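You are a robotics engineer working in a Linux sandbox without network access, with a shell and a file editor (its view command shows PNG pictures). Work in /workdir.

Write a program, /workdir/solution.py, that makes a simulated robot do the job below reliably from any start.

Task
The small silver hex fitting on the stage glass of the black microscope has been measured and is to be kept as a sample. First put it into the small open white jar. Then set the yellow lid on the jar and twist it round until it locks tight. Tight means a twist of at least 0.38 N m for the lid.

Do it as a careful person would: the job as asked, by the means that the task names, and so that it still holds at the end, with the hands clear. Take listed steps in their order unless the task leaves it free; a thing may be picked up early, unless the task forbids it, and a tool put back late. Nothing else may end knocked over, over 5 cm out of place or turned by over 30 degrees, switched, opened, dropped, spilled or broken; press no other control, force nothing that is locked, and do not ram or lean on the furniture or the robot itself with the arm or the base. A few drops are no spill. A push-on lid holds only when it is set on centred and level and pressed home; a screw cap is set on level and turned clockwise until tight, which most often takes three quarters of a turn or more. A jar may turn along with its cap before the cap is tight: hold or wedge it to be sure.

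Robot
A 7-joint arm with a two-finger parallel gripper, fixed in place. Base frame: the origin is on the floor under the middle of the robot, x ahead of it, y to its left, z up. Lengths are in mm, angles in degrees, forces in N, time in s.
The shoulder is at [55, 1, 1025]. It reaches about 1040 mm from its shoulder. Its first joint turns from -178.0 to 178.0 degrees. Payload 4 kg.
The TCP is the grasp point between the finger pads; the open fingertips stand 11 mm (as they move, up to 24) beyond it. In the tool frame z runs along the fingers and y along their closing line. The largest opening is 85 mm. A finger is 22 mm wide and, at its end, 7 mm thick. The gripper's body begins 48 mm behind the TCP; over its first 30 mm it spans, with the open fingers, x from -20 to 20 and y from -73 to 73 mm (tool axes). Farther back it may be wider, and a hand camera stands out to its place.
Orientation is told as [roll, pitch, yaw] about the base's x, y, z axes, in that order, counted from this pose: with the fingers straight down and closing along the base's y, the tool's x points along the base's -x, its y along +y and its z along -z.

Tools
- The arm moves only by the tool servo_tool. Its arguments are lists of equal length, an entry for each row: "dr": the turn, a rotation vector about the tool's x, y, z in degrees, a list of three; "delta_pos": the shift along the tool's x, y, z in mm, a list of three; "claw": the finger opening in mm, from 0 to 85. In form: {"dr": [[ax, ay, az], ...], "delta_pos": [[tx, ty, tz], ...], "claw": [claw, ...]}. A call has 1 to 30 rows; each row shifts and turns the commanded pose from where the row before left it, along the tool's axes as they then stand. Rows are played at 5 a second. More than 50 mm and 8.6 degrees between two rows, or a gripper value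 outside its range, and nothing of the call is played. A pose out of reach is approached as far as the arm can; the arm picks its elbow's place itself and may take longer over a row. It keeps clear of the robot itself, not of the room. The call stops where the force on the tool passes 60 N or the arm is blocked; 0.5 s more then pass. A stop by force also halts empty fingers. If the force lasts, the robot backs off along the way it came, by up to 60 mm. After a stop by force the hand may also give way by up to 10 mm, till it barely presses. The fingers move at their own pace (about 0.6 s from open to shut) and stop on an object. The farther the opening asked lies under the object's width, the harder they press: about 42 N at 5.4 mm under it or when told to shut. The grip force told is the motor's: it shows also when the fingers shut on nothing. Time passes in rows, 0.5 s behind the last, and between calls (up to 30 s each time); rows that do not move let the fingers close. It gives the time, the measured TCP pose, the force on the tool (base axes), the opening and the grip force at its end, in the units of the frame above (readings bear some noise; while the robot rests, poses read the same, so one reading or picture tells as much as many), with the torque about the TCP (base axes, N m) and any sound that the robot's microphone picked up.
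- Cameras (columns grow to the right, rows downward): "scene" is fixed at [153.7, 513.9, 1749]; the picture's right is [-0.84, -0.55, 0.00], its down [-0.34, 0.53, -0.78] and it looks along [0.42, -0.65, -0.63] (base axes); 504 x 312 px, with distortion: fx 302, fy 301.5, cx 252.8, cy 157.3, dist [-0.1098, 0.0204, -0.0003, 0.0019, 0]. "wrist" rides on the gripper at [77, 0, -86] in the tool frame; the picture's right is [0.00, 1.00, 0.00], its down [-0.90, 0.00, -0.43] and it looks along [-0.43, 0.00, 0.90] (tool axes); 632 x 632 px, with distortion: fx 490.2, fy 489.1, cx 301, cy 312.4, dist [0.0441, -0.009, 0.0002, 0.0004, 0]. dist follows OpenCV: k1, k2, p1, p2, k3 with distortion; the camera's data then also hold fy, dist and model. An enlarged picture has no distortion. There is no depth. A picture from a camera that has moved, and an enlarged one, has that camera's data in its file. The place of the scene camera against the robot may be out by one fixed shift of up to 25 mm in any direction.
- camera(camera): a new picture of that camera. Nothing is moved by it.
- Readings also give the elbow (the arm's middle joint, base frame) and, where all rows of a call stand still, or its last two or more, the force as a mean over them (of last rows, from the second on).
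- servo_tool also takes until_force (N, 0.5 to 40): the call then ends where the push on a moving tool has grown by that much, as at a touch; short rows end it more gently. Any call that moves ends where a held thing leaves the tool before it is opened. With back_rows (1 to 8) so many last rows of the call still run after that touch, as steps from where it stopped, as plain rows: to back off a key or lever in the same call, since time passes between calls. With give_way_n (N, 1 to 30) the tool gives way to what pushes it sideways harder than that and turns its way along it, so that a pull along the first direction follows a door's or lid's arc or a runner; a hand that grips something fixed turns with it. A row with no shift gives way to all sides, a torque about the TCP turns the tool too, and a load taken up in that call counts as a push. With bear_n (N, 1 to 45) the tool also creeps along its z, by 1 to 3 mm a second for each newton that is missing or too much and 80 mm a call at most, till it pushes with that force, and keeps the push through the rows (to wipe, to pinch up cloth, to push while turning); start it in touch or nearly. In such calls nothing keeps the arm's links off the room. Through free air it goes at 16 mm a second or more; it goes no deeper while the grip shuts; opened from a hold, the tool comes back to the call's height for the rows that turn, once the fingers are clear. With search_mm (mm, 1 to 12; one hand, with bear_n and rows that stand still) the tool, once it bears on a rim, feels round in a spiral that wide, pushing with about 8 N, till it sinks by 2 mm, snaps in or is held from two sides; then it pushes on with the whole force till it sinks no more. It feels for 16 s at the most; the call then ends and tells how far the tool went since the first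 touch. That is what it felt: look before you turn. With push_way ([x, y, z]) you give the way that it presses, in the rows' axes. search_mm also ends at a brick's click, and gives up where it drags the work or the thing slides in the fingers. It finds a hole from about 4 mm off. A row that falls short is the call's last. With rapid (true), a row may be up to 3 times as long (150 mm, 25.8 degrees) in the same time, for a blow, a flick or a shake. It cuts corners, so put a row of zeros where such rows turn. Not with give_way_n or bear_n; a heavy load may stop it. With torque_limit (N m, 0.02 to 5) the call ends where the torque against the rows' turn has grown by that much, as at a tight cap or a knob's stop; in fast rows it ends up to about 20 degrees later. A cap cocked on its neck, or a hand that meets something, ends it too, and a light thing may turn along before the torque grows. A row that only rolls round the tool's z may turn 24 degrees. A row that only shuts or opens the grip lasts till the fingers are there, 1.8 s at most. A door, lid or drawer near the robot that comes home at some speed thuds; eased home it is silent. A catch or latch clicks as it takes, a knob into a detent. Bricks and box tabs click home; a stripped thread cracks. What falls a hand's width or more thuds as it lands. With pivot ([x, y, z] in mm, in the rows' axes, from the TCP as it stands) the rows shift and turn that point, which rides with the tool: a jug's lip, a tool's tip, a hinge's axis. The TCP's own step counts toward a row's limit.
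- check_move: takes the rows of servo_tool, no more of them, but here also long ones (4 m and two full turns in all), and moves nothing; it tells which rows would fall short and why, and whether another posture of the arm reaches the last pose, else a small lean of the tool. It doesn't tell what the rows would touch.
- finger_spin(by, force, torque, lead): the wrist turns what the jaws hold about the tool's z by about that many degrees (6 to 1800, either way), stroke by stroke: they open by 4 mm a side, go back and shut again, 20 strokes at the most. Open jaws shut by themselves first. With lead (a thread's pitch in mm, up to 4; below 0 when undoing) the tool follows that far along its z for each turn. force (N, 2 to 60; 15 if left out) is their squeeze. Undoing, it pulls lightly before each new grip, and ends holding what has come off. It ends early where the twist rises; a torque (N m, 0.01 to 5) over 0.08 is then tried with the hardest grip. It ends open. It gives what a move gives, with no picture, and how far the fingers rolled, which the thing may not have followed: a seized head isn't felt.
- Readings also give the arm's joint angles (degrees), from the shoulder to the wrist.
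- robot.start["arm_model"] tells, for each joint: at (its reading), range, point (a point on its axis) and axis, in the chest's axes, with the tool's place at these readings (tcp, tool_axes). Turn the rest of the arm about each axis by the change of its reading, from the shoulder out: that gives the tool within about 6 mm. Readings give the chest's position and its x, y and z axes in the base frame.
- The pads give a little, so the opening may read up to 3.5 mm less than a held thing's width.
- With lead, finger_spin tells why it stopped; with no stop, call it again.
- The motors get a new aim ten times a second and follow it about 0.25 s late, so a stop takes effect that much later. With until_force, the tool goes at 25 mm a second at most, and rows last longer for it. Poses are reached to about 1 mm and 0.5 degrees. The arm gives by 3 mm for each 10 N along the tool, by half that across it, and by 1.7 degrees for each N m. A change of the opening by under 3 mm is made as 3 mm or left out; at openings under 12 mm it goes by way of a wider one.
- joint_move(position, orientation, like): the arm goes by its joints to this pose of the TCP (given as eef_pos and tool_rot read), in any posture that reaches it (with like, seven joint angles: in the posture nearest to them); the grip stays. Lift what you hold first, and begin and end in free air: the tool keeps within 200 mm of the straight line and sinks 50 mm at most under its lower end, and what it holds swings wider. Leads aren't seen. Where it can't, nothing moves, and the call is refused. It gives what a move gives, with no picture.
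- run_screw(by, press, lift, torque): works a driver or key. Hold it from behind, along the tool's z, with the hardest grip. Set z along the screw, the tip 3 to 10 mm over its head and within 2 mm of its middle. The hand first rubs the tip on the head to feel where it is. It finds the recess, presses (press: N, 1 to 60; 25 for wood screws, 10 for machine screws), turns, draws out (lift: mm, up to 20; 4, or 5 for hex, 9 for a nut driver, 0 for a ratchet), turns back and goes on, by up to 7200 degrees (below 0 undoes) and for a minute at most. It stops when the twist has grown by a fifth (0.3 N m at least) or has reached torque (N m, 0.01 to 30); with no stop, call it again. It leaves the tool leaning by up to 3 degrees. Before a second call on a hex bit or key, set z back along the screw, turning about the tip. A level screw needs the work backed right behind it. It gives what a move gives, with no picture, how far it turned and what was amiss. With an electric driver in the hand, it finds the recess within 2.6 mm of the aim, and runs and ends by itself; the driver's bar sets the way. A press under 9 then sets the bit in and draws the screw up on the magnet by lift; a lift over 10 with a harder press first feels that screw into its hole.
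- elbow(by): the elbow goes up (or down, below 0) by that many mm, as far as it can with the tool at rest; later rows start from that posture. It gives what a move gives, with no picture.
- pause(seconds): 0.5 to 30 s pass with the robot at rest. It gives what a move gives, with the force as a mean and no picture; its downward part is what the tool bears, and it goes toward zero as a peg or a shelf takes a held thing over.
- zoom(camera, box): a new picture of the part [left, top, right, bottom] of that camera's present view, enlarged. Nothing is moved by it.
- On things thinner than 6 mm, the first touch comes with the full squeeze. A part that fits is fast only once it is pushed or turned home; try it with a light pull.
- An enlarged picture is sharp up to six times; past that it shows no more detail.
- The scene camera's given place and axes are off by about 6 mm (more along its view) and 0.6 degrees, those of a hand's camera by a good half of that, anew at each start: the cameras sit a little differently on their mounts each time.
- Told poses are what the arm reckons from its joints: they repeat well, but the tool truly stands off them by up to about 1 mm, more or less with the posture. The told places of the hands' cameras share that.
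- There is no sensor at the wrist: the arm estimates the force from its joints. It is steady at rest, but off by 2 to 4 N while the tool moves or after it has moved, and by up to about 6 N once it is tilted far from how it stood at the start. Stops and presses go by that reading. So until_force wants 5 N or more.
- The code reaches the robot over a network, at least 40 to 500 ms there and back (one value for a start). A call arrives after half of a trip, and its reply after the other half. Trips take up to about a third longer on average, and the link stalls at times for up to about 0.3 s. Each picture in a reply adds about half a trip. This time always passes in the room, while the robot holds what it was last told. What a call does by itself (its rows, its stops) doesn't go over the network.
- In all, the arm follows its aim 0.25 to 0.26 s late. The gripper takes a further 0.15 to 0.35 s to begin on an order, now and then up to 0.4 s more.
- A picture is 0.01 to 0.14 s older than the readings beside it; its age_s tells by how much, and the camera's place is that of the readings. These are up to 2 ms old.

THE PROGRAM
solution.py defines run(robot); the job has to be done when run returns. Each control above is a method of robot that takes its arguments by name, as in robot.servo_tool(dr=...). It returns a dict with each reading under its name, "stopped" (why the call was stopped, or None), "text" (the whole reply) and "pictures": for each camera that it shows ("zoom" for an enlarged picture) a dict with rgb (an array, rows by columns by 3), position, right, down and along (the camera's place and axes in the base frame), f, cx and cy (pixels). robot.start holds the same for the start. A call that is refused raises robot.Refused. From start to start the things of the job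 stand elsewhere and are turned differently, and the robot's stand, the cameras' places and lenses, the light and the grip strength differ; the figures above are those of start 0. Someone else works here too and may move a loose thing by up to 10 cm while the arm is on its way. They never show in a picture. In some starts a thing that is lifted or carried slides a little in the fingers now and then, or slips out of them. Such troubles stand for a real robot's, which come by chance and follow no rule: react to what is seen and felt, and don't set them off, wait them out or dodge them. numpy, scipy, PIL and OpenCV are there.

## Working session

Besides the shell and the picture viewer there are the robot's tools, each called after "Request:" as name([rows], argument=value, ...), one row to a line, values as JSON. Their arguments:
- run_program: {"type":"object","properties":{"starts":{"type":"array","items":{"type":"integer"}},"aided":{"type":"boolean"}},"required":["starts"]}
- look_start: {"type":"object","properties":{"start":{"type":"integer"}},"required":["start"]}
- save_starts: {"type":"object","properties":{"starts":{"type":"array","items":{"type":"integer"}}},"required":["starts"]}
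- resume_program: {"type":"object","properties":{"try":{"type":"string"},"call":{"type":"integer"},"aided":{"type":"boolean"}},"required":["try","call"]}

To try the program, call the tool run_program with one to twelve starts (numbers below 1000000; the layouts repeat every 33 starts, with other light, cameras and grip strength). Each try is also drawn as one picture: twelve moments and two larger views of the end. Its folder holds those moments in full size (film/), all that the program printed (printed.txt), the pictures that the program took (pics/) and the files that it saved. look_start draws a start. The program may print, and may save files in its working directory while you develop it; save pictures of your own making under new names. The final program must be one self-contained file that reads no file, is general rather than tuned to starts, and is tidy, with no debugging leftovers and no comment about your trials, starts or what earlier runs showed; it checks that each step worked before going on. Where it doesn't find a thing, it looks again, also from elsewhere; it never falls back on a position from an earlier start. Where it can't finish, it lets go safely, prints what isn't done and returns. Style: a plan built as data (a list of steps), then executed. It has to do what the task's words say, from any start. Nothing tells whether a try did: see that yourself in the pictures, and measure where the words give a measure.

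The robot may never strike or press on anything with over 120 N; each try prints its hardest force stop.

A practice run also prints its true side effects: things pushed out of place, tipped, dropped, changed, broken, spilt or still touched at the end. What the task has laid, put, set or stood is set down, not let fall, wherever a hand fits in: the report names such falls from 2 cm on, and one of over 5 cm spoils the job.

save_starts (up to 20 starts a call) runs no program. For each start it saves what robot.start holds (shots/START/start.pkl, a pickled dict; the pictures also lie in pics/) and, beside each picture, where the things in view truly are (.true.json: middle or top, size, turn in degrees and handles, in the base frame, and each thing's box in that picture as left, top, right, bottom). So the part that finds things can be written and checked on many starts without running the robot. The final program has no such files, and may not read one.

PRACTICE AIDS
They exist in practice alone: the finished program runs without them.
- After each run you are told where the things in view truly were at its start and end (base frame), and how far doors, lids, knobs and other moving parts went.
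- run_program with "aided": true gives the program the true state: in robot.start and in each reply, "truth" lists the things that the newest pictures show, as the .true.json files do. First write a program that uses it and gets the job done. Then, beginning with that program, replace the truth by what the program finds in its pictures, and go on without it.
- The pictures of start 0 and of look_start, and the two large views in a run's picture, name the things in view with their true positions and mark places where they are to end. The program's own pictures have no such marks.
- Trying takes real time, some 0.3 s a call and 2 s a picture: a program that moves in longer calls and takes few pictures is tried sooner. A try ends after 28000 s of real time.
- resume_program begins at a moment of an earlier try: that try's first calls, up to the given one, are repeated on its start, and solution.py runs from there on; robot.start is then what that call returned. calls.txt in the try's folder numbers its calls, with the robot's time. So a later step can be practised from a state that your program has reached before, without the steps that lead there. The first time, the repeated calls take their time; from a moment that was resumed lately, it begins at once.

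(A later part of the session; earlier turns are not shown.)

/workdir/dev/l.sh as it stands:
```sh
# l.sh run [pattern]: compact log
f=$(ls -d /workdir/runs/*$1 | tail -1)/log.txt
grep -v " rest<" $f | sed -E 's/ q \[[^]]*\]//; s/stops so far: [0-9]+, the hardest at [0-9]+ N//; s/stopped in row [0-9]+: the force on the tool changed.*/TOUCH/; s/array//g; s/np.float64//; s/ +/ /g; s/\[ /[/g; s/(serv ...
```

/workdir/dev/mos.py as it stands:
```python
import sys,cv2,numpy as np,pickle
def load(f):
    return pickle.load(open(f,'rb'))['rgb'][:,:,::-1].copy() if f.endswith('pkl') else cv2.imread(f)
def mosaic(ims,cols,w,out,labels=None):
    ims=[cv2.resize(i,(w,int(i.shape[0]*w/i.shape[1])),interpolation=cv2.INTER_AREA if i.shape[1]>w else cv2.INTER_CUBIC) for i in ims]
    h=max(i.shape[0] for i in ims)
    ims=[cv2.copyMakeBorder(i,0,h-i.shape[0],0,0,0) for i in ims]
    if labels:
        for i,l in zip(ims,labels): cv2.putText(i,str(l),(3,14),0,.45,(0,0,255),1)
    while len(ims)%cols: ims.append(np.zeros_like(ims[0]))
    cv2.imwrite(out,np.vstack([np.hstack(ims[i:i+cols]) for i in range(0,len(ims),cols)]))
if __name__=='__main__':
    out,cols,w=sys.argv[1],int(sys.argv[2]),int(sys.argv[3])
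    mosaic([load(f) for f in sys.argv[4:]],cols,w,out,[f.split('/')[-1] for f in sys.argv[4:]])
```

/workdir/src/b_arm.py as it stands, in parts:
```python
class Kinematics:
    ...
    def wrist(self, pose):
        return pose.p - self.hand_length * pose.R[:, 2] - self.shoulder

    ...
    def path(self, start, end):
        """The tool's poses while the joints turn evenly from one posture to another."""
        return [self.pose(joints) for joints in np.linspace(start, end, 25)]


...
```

```bash
cd /workdir && sh dev/l.sh 032_start0 "." 230 | awk '($1>=28 && $1<=31)||($1>=53 && $1<=62)||($1>=113 && $1<=134) || /find_standing/' | grep -v PIC; echo;  sh dev/l.sh 032_start5 "." 230 | awk '($1>=68 && $1<=76)||($1>=84 && $1<=96)||($1>=121) || /find_held/' | grep -v PIC
```

```text
 find_standing_fitting (([667.7, -235.3, 1140. ]), 'axis', ([0., 0.])) [0.23] 0.9s
28 t58 move<take_fitting<bottle_fitting [620.4 -192.9 1179.3] h-41.3 t65.0 r0.1 F [1.1 -1. -0.3] Tz -0.15 g 45.3 0.0 
 find_standing_fitting None [0.03] 0.1s
31 t60 move<take_fitting<bottle_fitting [559. -140.3 1205. ] h-40.9 t64.8 r-0.2 F [0.9 -1. -0.3] Tz -0.03 g 45.3 0.0 
 find_standing_fitting (([618.8, -301.3, 1140. ]), 'axis', ([0., 0.])) [0.33] 0.6s
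 find_standing_fitting (([619.3, -302.8, 1140. ]), 'axis', ([0., 0.])) [0.33] 0.1s
 find_standing_fitting (([619.6, -303.2, 1140. ]), 'axis', ([0., 0.])) [0.34] 0.1s
53 t87 move<settle<bottle_fitting [468.8 150.9 1010.5] h-38.4 t59.8 r0.1 F [-0.1 -0.6 -1.2] Tz 0.08 g 20.0 42.0 
54 t91 feel<bottle_fitting<action [469.5 151. 987.8] h-38.4 t59.7 r0.1 F [0.6 -1.4 0.5] Tz 0.07 g 20.0 41.8 TOUCH
55 t92 bottle_fitting<action [469.5 151. 987.6] h-38.4 t60.1 r0.0 F [-0.3 -1.3 8. ] Tz 0.05 g 20.0 41.4 
56 t94 grip<bottle_fitting<action [469.4 150.9 988.2] h-38.4 t60.1 r0.0 F [-0.4 -0.4 1.3] Tz -0.01 g 24.4 0.1 
59 t97 move<bottle_fitting<action [469.4 150.4 1054. ] h-38.4 t59.4 r0.3 F [0.9 0. -3. ] Tz -0.25 g 24.4 0.0 
60 t104 swing<go<bottle_fitting [500.5 149.5 1219.8] h18.8 t0.2 r0.2 F [0.5 -1.2 -1.1] Tz 0.01 g 24.8 0.0 
61 t107 swing<go<bottle_fitting [500.2 149.9 1034.9] h18.7 t0.2 r0.2 F [-1. -2.3 1.3] Tz 0.11 g 24.8 0.1 
113 t189 swing<go<twist [656.3 67. 1028.9] h-27.7 t79.3 r39.2 F [1.5 -1.2 -1.2] Tz -0.17 g 62.3 0.0 
114 t191 move<settle<twist [629.1 42.9 991.7] h-28.3 t79.3 r39.1 F [0.8 -0.8 -1.3] Tz -0.02 g 0.0 23.9 
116 t195 feel<twist<tighten_lid [623.1 38.5 984.8] h-28.5 t79.9 r38.9 F [1.7 0. 0.3] Tz -0.02 g 0.0 23.4 TOUCH
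117 t196 twist<tighten_lid<action [624.4 37.1 983.6] h-28.8 t80.0 r39.1 F [1.9 4.8 5.2] Tz 0.06 g 0.0 24.3 
119 t197 twist<tighten_lid<action [623.4 36.2 982.7] h-28.3 t80.3 r38.8 F [6.2 10. 12.7] Tz 0.21 g 0.0 23.3 
121 t199 twist<tighten_lid<action [620.5 35.3 981.5] h-28.4 t80.9 r38.5 F [8.4 17.6 21.8] Tz 0.15 g 0.0 23.9 
123 t200 twist<tighten_lid<action [619.3 34.3 979.5] h-27.8 t81.0 r38.4 F [11.8 24.1 27.4] Tz 0.19 g 0.0 23.9 
125 t202 twist<tighten_lid<action [618.4 33.6 979.2] h-27.6 t81.4 r38.4 F [7.5 26.9 30.1] Tz 0.0 g 0.0 23.5 
127 t203 twist<tighten_lid<action [618.8 32.7 978.8] h-26.9 t81.6 r38.6 F [8.1 28.1 31.9] Tz -0.04 g 0.0 24.4 
129 t204 twist<tighten_lid<action [620.1 33. 979.3] h-26.2 t81.7 r38.7 F [1.7 2.2 2.1] Tz 0.01 g 0.0 23.9 stops so far: 1 stopped in row 2: the arm was blocked (hand on something outside); the commanded pose is now the measured on
130 t205 move<twist<tighten_lid [625.1 35.8 984.8] h-26.1 t81.5 r38.7 F [1.8 0.6 0.3] Tz -0.19 g 0.0 23.3 stops so far: 1
133 t207 move<twist<tighten_lid [651.9 59.9 1020.5] h-26.1 t81.5 r38.7 F [-0.4 -0.5 -0.6] Tz -0.05 g 0.0 23.8 stops so far: 1
134 t210 swing<go<tighten_lid [596.1 78.4 1035.4] h-76.0 t69.9 r0.1 F [2. -0.4 -0.8] Tz -0.38 g 0.0 23.9 stops so far: 1

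start fit[706, -202, 1155]y80t0 jar[769, 34, 943]y45t0 lid[550, 256, 921]y-90t0
STEP find the microscope call 0
 find_glass (([738.1, -254.7, 0. ]), (-0.2)) [0.66, 0.54, 0.13, 0.35] 0.3s
 find_glass (([736.2, -252.4, 0. ]), (-0.2)) [0.67, 0.6, 0.09, 0.39] 0.3s
STEP find the jar and the lid call 7
 mount_error [-5.6 -0.6 10.5 0.4 0.5 -0.2] [10.0, 1858.0, 0.29] 0.8s
 find_lid [549. 256.8 921.5] [0.56, 0.52] 0.0s
 find_jar None [0.2, 0.1] 0.4s
 find_jar None [0.33, 0.23] 0.4s
 find_jar None [0.22, 0.19] 0.4s
 find_jar None [0.29, 0.1] 0.3s
 find_jar [768.9 34.6 972. ] [0.88, 0.73] 0.3s
STEP make room round the jar call 22
 find_jar [768.4 34.6 972. ] [0.83, 0.8] 0.0s
 find_jar None [0.18, 0.11] 0.0s
 find_jar [753.5 -13.7 972. ] [0.46, 0.8] 0.1s
 find_jar [753.5 -13.5 972. ] [0.92, 0.8] 0.0s
 find_jar [754. -12.8 972. ] [0.52, 0.8] 0.0s
 find_jar [622.7 81.8 972. ] [1.08, 0.8] 0.0s
STEP put the fitting into the jar call 44
 find_glass (([737.8, -251. , 0. ]), (0.2)) [0.64, 0.6, 0.22, 0.53] 0.3s
 find_standing_fitting (([705.7, -201.4, 1140. ]), 'axis', ([0., 0.])) [0.29] 0.6s
 find_standing_fitting (([705.4, -201.6, 1140. ]), 'axis', ([0., 0.])) [0.31] 0.1s
 find_standing_fitting (([705.7, -201.4, 1140. ]), 'axis', ([0., 0.])) [0.34] 0.1s
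 find_held_fitting (([705.5, -202. , 1148.8]), 'axis', ([0., -0.])) [0.3] 0.3s
 find_held_fitting (([569.9, 152.2, 987.5]), 'axis', ([-0.4, -0.1])) [0.33] 0.2s
 find_jar [623.5 81.5 972. ] [0.93, 0.8] 0.0s
 find_held_fitting (([623.2, 82.8, 984.3]), 'axis', ([0.3, -0. ])) [0.34] 0.2s
 jar_shows True [0.76] 0.0s
68 t118 feel<bottle_fitting<action [616. 91. 987.5] h-52.2 t60.2 r0.0 F [-3.2 3.6 1.4] Tz 0.27 g 20.1 22.7 TOUCH
69 t120 bottle_fitting<action [615.8 91. 987.4] h-52.2 t60.4 r-0.1 F [-3.1 3.5 7.3] Tz 0.22 g 20.1 22.9 
70 t121 grip<bottle_fitting<action [615.9 90.9 987.6] h-52.2 t60.4 r-0.1 F [-2.6 3.6 1.1] Tz 0.16 g 24.3 0.1 
73 t125 move<bottle_fitting<action [615.6 91.1 1053.6] h-52.3 t59.9 r0.1 F [-3.6 3.1 -1.4] Tz 0.2 g 25.1 0.1 
74 t131 swing<go<bottle_fitting [623.8 81.9 1219.5] h8.3 t9.9 r0.1 F [-1.4 -0.9 0.9] Tz 0.1 g 25.1 0.0 
75 t134 swing<go<bottle_fitting [623.8 81.8 1037.2] h8.3 t9.9 r0.2 F [-1.5 1.2 2.6] Tz 0.08 g 25.1 0.1 
 find_jar [623.5 87.1 972. ] [1.17, 0.8] 0.0s
STEP set the lid on the jar call 77
 find_lid [550.2 256.4 921.5] [0.8, 0.68] 0.0s
84 t148 move<take_lid<set_lid_on [551. 256.1 1028.5] h28.0 t0.1 r-0.0 F [-2.3 0.8 3.7] Tz 0.04 g 47.1 22.5 
86 t150 move<carry<set_lid_on [581.5 69.6 1030.4] h23.5 t0.2 r0.1 F [0.5 0.3 1.7] Tz 0.04 g 47.1 22.7 
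 find_held_lid (([580.3, 68.9, 1015.3]), 'axis', ([0. , 0.2])) [0.44] 0.2s
 find_jar [623.9 87.4 972. ] [1.07, 0.79] 0.0s
89 t153 move<set_lid_on<action [625.1 87.2 1007.5] h23.5 t0.2 r-0.1 F [-1.2 -0.6 1.1] Tz 0.05 g 47.1 21.9 
 find_held_lid (([624.5, 87.1, 995. ]), 'axis', ([-0.2, -0.2])) [0.45] 0.2s
92 t155 move<settle<set_lid_on [624.2 88.6 995.1] h23.5 t0.2 r-0.1 F [-0.9 1.1 1. ] Tz 0.01 g 47.1 22.5 
93 t157 feel<set_lid_on<action [624. 87.5 991.3] h23.5 t0.4 r0.1 F [-2. -1.2 1.6] Tz 0.11 g 47.1 22.2 TOUCH
94 t165 set_lid_on<action [623.7 83.7 983. ] h23.5 t0.1 r-0.1 F [-0.4 0.1 1.5] Tz 0.17 g 47.1 21.7 the tool went since the first touch: [-1.0, -3.8, -8.2] stopped in row 3: it sank and bears again, or is held from two sides; the 
STEP run the lid down its thread call 94
95 t170 roll<run_lid_down<action [624.7 83.2 980.7] h-151.9 t0.3 r-0.1 F [0.8 1.8 14.1] Tz 0.19 g 47.1 22.4 
96 t171 unload<release<run_lid_down [624.4 83.3 980.7] h-152.0 t0.4 r-0.1 F [-0.8 0.7 7.5] Tz 0.16 g 47.1 22.2 
STEP wedge the jar call 113
 find_lid [626.3 86.3 968.5] [0.8, 0.52] 0.0s
 find_lid [626.8 85.5 968.5] [0.8, 0.51] 0.0s
121 t214 move<settle<take_jar [621.3 97.5 975.1] h-64.9 t70.0 r0.1 F [-2.8 4. -1.1] Tz 0.34 g 66.1 0.1 
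122 t215 grip<take<take_jar [621.4 97.2 975.3] h-64.9 t70.1 r0.1 F [-2.9 4.1 -0.7] Tz 0.36 g 47.1 22.7 
123 t218 move<bring_jar<wedge_jar [652.8 -15. 993.8] h-59.4 t70.2 r-1.3 F [-5.5 5.2 4.5] Tz 0.37 g 0.0 3.7 stopped in row 10: the held thing left the tool; the commanded pose is now the measured one
wedge the jar: the arm did not get there (stopped in row 10: the held thing left the tool; the commanded pose is now the measured one)
124 t219 unload<let_go [650. -12.7 993.2] h-59.5 t70.1 r-1.1 F [-3.6 4.9 -0.9] Tz 0.19 g 0.0 13.2 
125 t220 unload<let_go [649. -10.2 993.5] h-59.5 t70.1 r-1.1 F [-2.7 3.1 -0.7] Tz 0.15 g 0.0 12.2 
126 t221 grip<release<let_go [649.1 -10.2 993.3] h-59.5 t70.1 r-1.1 F [-3.5 4.3 -1.7] Tz 0.21 g 16.0 0.0 
127 t224 let_go [633.1 16. 1023.3] h-59.5 t70.1 r-1.1 F [-4.4 2.5 -0.7] Tz 0.3 g 16.0 0.0 
Not done: wedge the jar; twist the lid tight; put the jar back
```

```bash
cd /workdir && ls runs/032_start0/pics | grep png | tail -20 | tr '\n' ' '; python - <<'E'
import glob,cv2,sys
sys.path.insert(0,'dev')
from mos import mosaic
f=sorted(glob.glob('runs/032_start0/pics/*wrist.png'))
print(len(f))
sel=[x for x in f][-16:-10]
mosaic([cv2.imread(x)[200:632,90:522] for x in sel],3,560,'pics/m.png',[x.split('/')[-1] for x in sel])
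E
```

```text
122_wrist.png 125_wrist.png 136_wrist.png 143_wrist.png 145_wrist.png 147_wrist.png 149_wrist.png 151_wrist.png 153_wrist.png 158_wrist.png 162_wrist.png 169_wrist.png 171_wrist.png 173_wrist.png 175_wrist.png 177_wrist.png 182_wrist.png 186_wrist.png 189_wrist.png 198_wrist.png 41
```

View /workdir/pics/m.png

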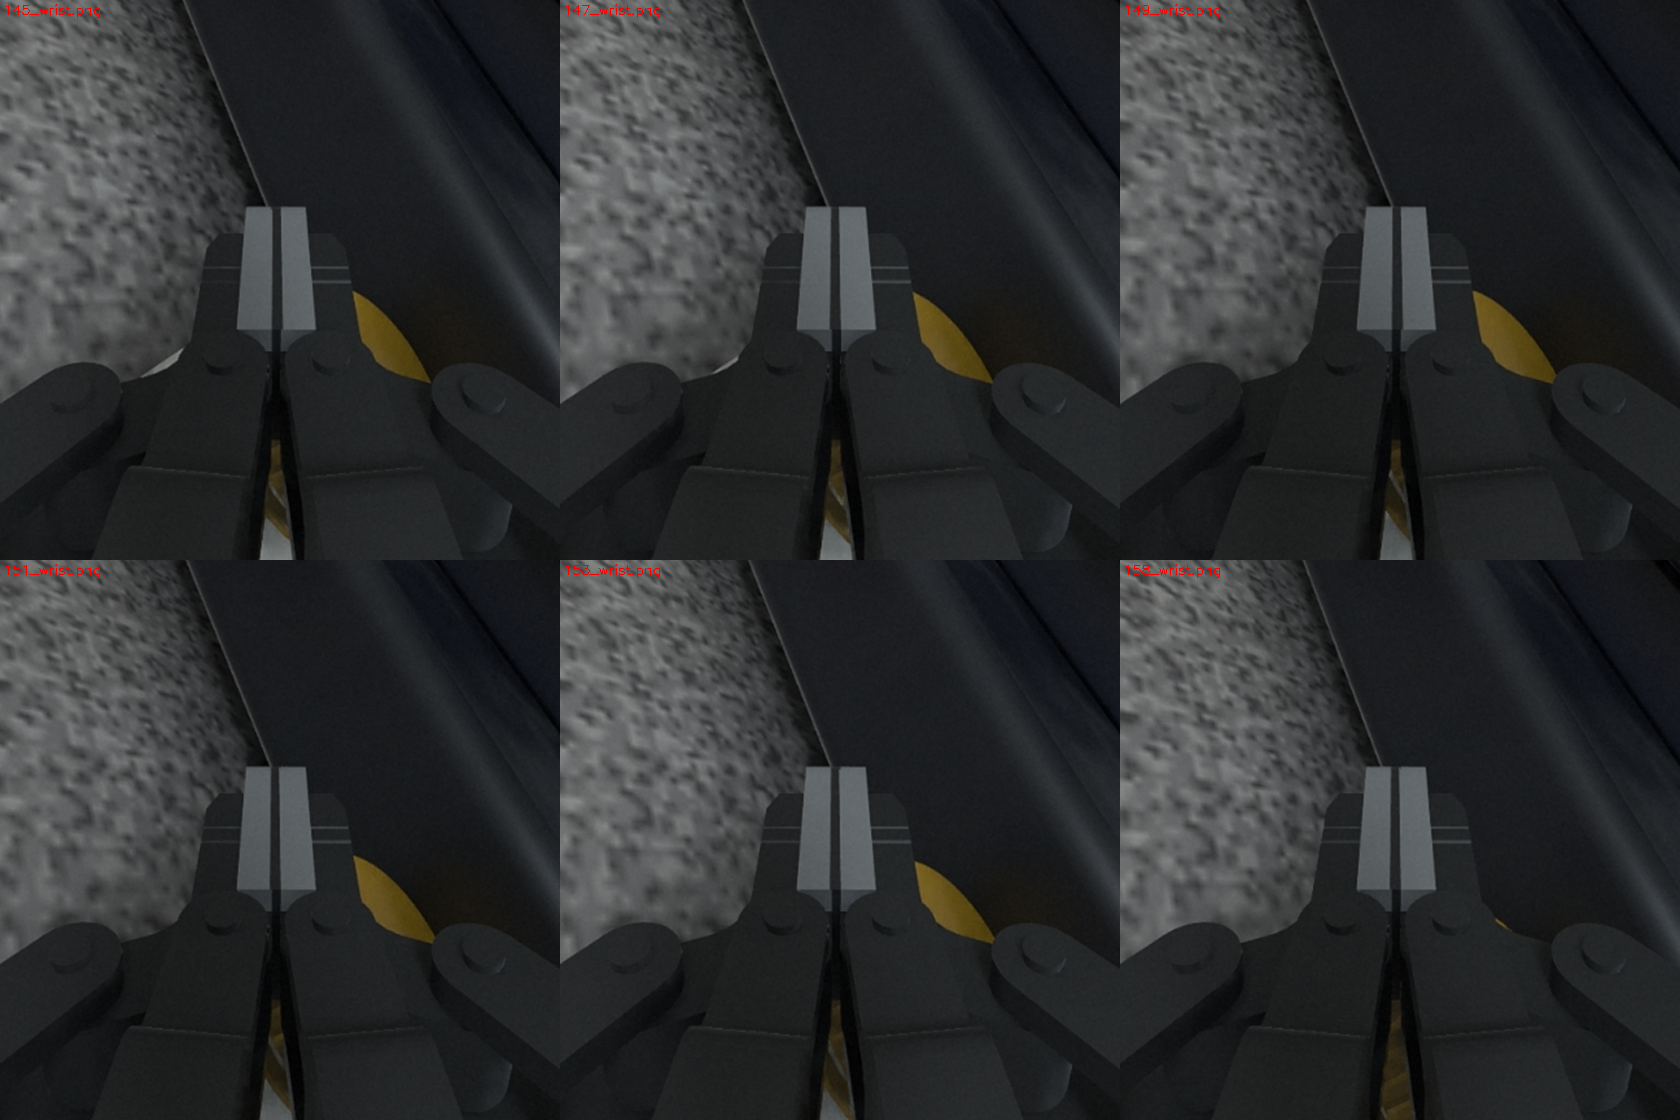

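```bash
cd /workdir; ls; ls dev; wc -l src/*.py; cat src/a_geom.py src/b_arm.py
```

```text
dev
pics
runs
shots
solution.py
src
start0
tab.py
base.py
e1.py
e10.py
e11.py
e12.py
e13.py
e14.py
e15.py
e16.py
e17.py
e18.py
e2.py
e3.py
e4.py
e5.py
e6.py
e7.py
e8.py
e9.py
harness.py
l.sh
lay.py
lg.sh
lib.py
lp.py
lp2.py
m1.py
m2.py
m3.py
m4.py
m5.py
m6.py
m7.py
mk.sh
mos.py
pv.py
res.py
sites.pkl
src_v1
t1.py
v1.py
v2.py
v3.py
v4.py
  202 src/a_geom.py
  136 src/b_arm.py
  295 src/c_view.py
  542 src/d_job.py
 1175 total
"""Put the hex fitting from the microscope's stage glass into the jar and screw the yellow lid on tight.

Lengths are in mm, angles in degrees and forces in N. Everything is found with the cameras. One hand cannot
hold the jar and turn the lid, so for the last twist the jar is wedged between the counter and the side of
the microscope's base, and afterwards it is put back where it stood.
"""
import functools
import itertools
from collections import namedtuple

import cv2
import numpy as np
from scipy.ndimage import map_coordinates
from scipy.optimize import least_squares
from scipy.spatial.transform import Rotation

# The workplace and the things, heights above the floor.
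COUNTER_Z = 914.0
CLUTTER_Z = COUNTER_Z + 65        # nothing loose on the counter is taller
GLASS_Z, GLASS_HALF = 1140.0, 75.0
BASE_SIDE = 178.0                 # from the lens axis to the side of the microscope's base
COUNTER_EDGE = -264.0             # from the lens axis to the counter's front edge
JAR_R, NECK_R, MOUTH_R, RIM_Z = 28.0, 21.0, 18.0, COUNTER_Z + 58
LID_R, LID_H, CAPPED_Z = 23.5, 15.0, COUNTER_Z + 62
HEX_R, HEX_H, STUB_R, BORE_R, FITTING_H = 15.0, 11.0, 10.0, 4.7, 30.0
COUNTER_SPOTS = [(-110, 400), (-110, 620), (-140, 260), (90, 420), (-140, 820)]     # in the microscope's frame

# The hand.
CAMERA, CAMERA_AIM = np.array([77.0, 0.0, -86.0]), np.array([-0.43, 0.0, 0.90])
GIVE = 0.4                        # about how far the arm gives, mm for each N

# How things are handled.
GRIP_ON_STUB = 28.0               # above the fitting's foot
SINK = 9.0                        # the fitting's foot is at least this deep in the jar's mouth when the fingers open
LID_GRIP_Z, CAP_GRIP_Z = COUNTER_Z + 22, COUNTER_Z + 69
SIDE_GRIP_Z, SIDE_TILT, SIDE_SKEW, LIFT = COUNTER_Z + 56.5, 70.0, 30.0, 18.0
THREAD, THREAD_PUSH = 400.0, 14.0             # a turn and a push that run the lid down its thread
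EDGE_SIDE = 48.0                  # where the fingers bear on the lid's edge, from straight opposite the base
EDGE_FORCE = 54.0                 # all the force on the hand while it twists the wedged jar's lid
TIGHT = 0.38                      # N m
ATTEMPTS = 6

# The microscope and its surroundings in its own frame: x toward the wall, y to the left.
BOXES = np.array([
    (-118, 118, -210, 210, 1080, 1140),       # stage
    (-135, 135, -135, 135, 1005, 1080),       # cross slide
    (-140, 295, -178, 178, 914, 1012),        # base
    (-228, -118, -112, -12, 1012, 1112),      # feed screw
    (-172, -137, 88, 134, 952, 1004),         # lamp dial
    (35, 155, -48, 48, 1310, 1900),           # head
    (148, 285, -75, 75, 1005, 1900),          # column
    (-150, 330, -900, -215, 914, 1200),       # readout
    (60, 330, -900, -150, 1200, 1900),        # monitor
    (300, 900, -2000, 2000, 0, 3000),         # wall
], float)
POSTS = [(42.0, 1260.0, 1293.0), (35.0, 1290.0, 1900.0)]     # ring light and lens: radius, bottom, top

UP = np.array([0.0, 0.0, 1.0])
TOOL_AT_ZERO = np.diag([-1.0, 1.0, -1.0])
Pose = namedtuple("Pose", "p R")


class Setback(Exception):
    """A step did not work this time."""


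def unit(v):
    return np.asarray(v, float) / np.linalg.norm(v)


def wrap(angle, period=360.0):
    return (angle + period / 2) % period - period / 2


def toward(heading):
    return np.array([np.cos(np.radians(heading)), np.sin(np.radians(heading)), 0.0])


def bearing(v):
    return float(np.degrees(np.arctan2(v[1], v[0])))


def at(p, z):
    return np.array([p[0], p[1], z], float)


def at_level(places, z):
    flat = places.reshape(-1, 2)
    return np.column_stack([flat, np.full(len(flat), z)])


def apart(p, q):
    return float(np.hypot(p[0] - q[0], p[1] - q[1]))


def turned(degrees):
    """The matrix of a rotation vector."""
    return Rotation.from_rotvec(degrees, degrees=True).as_matrix()


def turn_between(R0, R1):
    """The rotation vector from R0 to R1 in the axes of R0."""
    return Rotation.from_matrix(R0.T @ R1).as_rotvec(degrees=True)


def tool(heading, tilt=0.0):
    """Tool axes with the fingers raised by tilt toward the heading, closing level, the camera on top."""
    ahead, s, c = toward(heading), np.sin(np.radians(tilt)), np.cos(np.radians(tilt))
    x, z = ahead * c + UP * s, ahead * s - UP * c
    return np.column_stack([x, np.cross(z, x), z])


def heading_of(R):
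    return bearing(np.cross(UP, R[:, 1]))


def shifted(pose, by):
    return Pose(pose.p + by, pose.R)


def between(a, b, step, angle):
    """Evenly spaced poses on the straight way from a (left out) to b."""
    turn = turn_between(a.R, b.R)
    n = int(max(1, np.ceil(np.linalg.norm(b.p - a.p) / step), np.ceil(np.linalg.norm(turn) / angle)))
    return [Pose(a.p + (b.p - a.p) * k / n, a.R @ turned(turn * k / n)) for k in range(1, n + 1)]


def along(corners, step, angle):
    return [pose for a, b in zip(corners, corners[1:]) for pose in between(a, b, step, angle)]


def moved_with(hand, then, thing):
    """Where a thing is that lay so when the hand, which has held it since, was at the pose then."""
    turn = hand.R @ then.R.T
    return Pose(hand.p + turn @ (thing.p - then.p), turn @ thing.R)


def standing(hand, thing, place):
    """The pose of the hand that stands the thing in it upright at this place."""
    turn = Rotation.align_vectors([UP], [thing.R[:, 2]])[0].as_matrix()
    return Pose(place + turn @ (hand.p - thing.p), turn @ hand.R)


def circle(radius, n=48):
    a = np.linspace(0, 2 * np.pi, n, endpoint=False)
    return radius * np.column_stack([np.cos(a), np.sin(a), np.zeros(n)])


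def box_edges(*spans):
    axes = [np.linspace(lo, hi, int(abs(hi - lo) / 12) + 2) for lo, hi in spans]
    return [p for p in itertools.product(*axes) if sum(v in span for v, span in zip(p, spans)) >= 2]


def finger_parts(opening):
    """Points on the edges of each finger's pad and links, in the tool frame."""
    half, tip = opening / 2, 24 - opening ** 2 / 560
    parts = [((-11, 11), (half, half + 9), (tip - 40, tip)),
             ((-14, 14), (half + 3, half + 26), (tip - 62, tip - 36)),
             ((-18, 18), (half / 2 + 12, half / 2 + 52), (-80, tip - 62))]
    return [np.array(box_edges(*part)) * (1, side, 1) for part in parts for side in (-1, 1)]


@functools.cache
def hand_points(opening):
    """Points on the outside of the hand, its camera and the wrist, in the tool frame; with no opening, no fingers."""
    camera = [(x, y, z) for x, z in ((77, -115), (88, -109), (99, -103), (93, -93), (87, -84), (66, -95))
              for y in (-14, 0, 14)]
    housings = box_edges((-55, -32), (-20, 20), (-122, -85)) + box_edges((35, 81), (-51, 51), (-167, -140))
    wrist = [circle(38 if z > -250 else 48, 16) + z * UP for z in range(-350, -70, 25)]
    return np.vstack([camera, housings] + wrist + (finger_parts(opening) if opening else []))


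class Site:
    """The microscope's frame and the room that it leaves."""

    def __init__(self, centre, yaw):
        self.origin, self.yaw, self.axes = at(centre, 0), yaw, turned(UP * yaw)

    def local(self, points):
        return (points - self.origin) @ self.axes

    def point(self, x, y, z):
        return self.origin + self.axes @ (x, y, z)

    def distance(self, points):
        """How far each point is from the microscope."""
        p = self.local(points)
        out = np.maximum(BOXES[:, 0::2] - p[..., None, :], p[..., None, :] - BOXES[:, 1::2])
        gaps = [np.linalg.norm(np.maximum(out, 0), axis=-1).min(-1)]
        r, z = np.hypot(p[..., 0], p[..., 1]), p[..., 2]
        gaps += [np.hypot(np.maximum(r - radius, 0), z - np.clip(z, lo, hi)) for radius, lo, hi in POSTS]
        return np.min(gaps, axis=0)

    def clearance(self, poses, opening, floor=-np.inf, jar=None):
        """The least gap between the hand at these poses and the microscope, a floor or the jar."""
        hand = hand_points(opening)
        points = np.vstack([pose.p + hand @ pose.R.T for pose in poses])
        gaps = [self.distance(points), points[:, 2] - floor]
        if jar is not None:
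            beside = np.hypot(*(points - jar)[:, :2].T) - JAR_R
            gaps.append(np.hypot(np.maximum(beside, 0), np.maximum(points[:, 2] - CAPPED_Z, 0)))
        return float(np.min(gaps))


class Kinematics:
    """The arm's geometry, from the model that the robot tells."""

    def __init__(self, start):
        model, chest = start["arm_model"], np.array(start["chest position"])
        self.angles, self.limits = np.array(model["at"]), np.array(model["range"], float)
        self.points = np.array(model["point"]) + chest
        self.axes = np.array([unit(axis) for axis in model["axis"]])
        self.tcp = Pose(np.array(model["tcp"]) + chest, np.array(model["tool_axes"]).T)
        self.shoulder = at(self.points[0], self.points[1][2])
        self.upper_arm = float(np.linalg.norm(self.points[3] - self.points[1]))
        self.forearm = float(np.linalg.norm(self.points[5] - self.points[3]))
        self.hand_length = float((self.tcp.p - self.points[5]) @ self.tcp.R[:, 2])

    def pose(self, joints):
        R, shift = np.eye(3), np.zeros(3)
        for turn, point in zip(turned(self.axes * (joints - self.angles)[:, None]), self.points):
            shift, R = shift + R @ (point - turn @ point), R @ turn
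        return Pose(R @ self.tcp.p + shift, R @ self.tcp.R)

    def wrist(self, pose):
        return pose.p - self.hand_length * pose.R[:, 2] - self.shoulder

    def posture(self, pose):
        """The joint angles that reach the pose with the elbow up and the wrist bent forward."""
        wrist, upper, fore = self.wrist(pose), self.upper_arm, self.forearm
        elbow = np.arccos(np.clip((wrist @ wrist - upper ** 2 - fore ** 2) / (2 * upper * fore), -1, 1))
        lean = np.arctan2(np.hypot(*wrist[:2]), wrist[2]) - np.arctan2(fore * np.sin(elbow), upper + fore * np.cos(elbow))
        lean, elbow = np.degrees([lean, elbow])
        hand = (turned(UP * bearing(wrist)) @ turned((0, lean + elbow, 0))).T @ pose.R
        return np.array([bearing(wrist), lean, 0, elbow, -bearing(hand[:, 2]), np.degrees(np.arccos(hand[2, 2])),
                         bearing(hand[2])])

    def reaches(self, pose):
        joints = self.posture(pose)
        return joints[3] > 15 and np.all((self.limits[:, 0] + 2 < joints) & (joints < self.limits[:, 1] - 2))

    def ease(self, pose):
        """Up to 1 where the arm holds this pose freely; below 0 where it is stretched, folded or locked straight."""
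        wrist, joints = self.wrist(pose), self.posture(pose)
        slack = self.upper_arm + self.forearm - np.linalg.norm(wrist)
        spare = np.minimum(joints - self.limits[:, 0], self.limits[:, 1] - joints).min()
        return min(1, (slack - 8) / 70, (np.hypot(*wrist[:2]) - 100) / 80, (joints[5] - 10) / 25, (spare - 3) / 12)

    def path(self, start, end):
        """The tool's poses while the joints turn evenly from one posture to another."""
        return [self.pose(joints) for joints in np.linspace(start, end, 25)]


class Arm:
    """Moves of the tool to poses in the base frame."""

    def __init__(self, robot):
        self.robot, self.reading, self.claw = robot, robot.start, 85.0
        self.kinematics = Kinematics(robot.start)

    @property
    def pose(self):
        turn = Rotation.from_euler("xyz", self.reading["tool_rot"], degrees=True).as_matrix()
        return Pose(np.array(self.reading["eef_pos"], float), turn @ TOOL_AT_ZERO)

    @property
    def joints(self):
        return np.array(self.reading["joint angles"], float)

    @property
    def force(self):
        return np.array(self.reading.get("mean force", self.reading["wrist_force"]), float)

    @property
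    def torque(self):
        return np.array(self.reading["ft_torque"], float)

    @property
    def gap(self):
        return self.reading["finger_gap"]

    def rows(self, poses):
        pairs = list(zip([self.pose] + poses, poses))
        return {"dr": [turn_between(a.R, b.R).tolist() for a, b in pairs],
                "delta_pos": [(a.R.T @ (b.p - a.p)).tolist() for a, b in pairs],
                "claw": [float(self.claw)] * len(pairs)}

    def play(self, poses, **options):
        """Play one row for each pose; tells why the arm stopped early, or None."""
        rows = self.rows(poses)
        for first in range(0, len(poses), 30):
            self.reading = self.robot.servo_tool(**{k: v[first:first + 30] for k, v in rows.items()}, **options)
            if self.reading["stopped"]:
                return self.reading["stopped"]
        return None

    def can_reach(self, goals):
        return "would fall short" not in self.robot.check_move(**self.rows(along([self.pose] + goals, 400, 60)))

    def move(self, *goals, step=30.0, **options):
        """Go straight from goal to goal; it is a setback not to arrive."""
        poses = []
        for a, b in zip((self.pose,) + goals, goals):
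            poses += between(a, b, step, 7.0) + [b]
        stopped = self.play(poses[:-1], **options)
        if stopped or np.linalg.norm(self.pose.p - goals[-1].p) > 8:
            raise Setback(f"the arm did not get there ({stopped or 'out of reach'})")

    def settle(self, goal, **options):
        """Go to the goal, and once more if much error is left."""
        self.move(goal, **options)
        if np.linalg.norm(self.pose.p - goal.p) > 1.2 or np.linalg.norm(turn_between(self.pose.R, goal.R)) > 1:
            self.move(goal, **options)

    def feel(self, by, force=6.0):
        """Creep along this shift; tells whether something was touched."""
        return bool(self.play(between(self.pose, shifted(self.pose, by), 2.0, 7.0), until_force=force))

    def grip(self, opening):
        self.claw = opening
        self.play([self.pose])

    def rest(self):
        self.play([self.pose] * 2)

    def unload(self):
        """Give way to what the tool presses on, so that nothing springs when the fingers open."""
        for _ in range(3):
            if np.linalg.norm(self.force) > 6:
                self.play(between(self.pose, shifted(self.pose, self.force * GIVE), 4.0, 7.0))

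    def swing(self, pose):
        """Go by the joints to the pose."""
        angles = Rotation.from_matrix(pose.R @ TOOL_AT_ZERO).as_euler("xyz", degrees=True)
        self.reading = self.robot.joint_move(position=pose.p.tolist(), orientation=angles.tolist(),
                                             like=self.kinematics.posture(pose).tolist())
        if self.reading["stopped"]:
            raise Setback(f"the arm did not get there ({self.reading['stopped']})")
```

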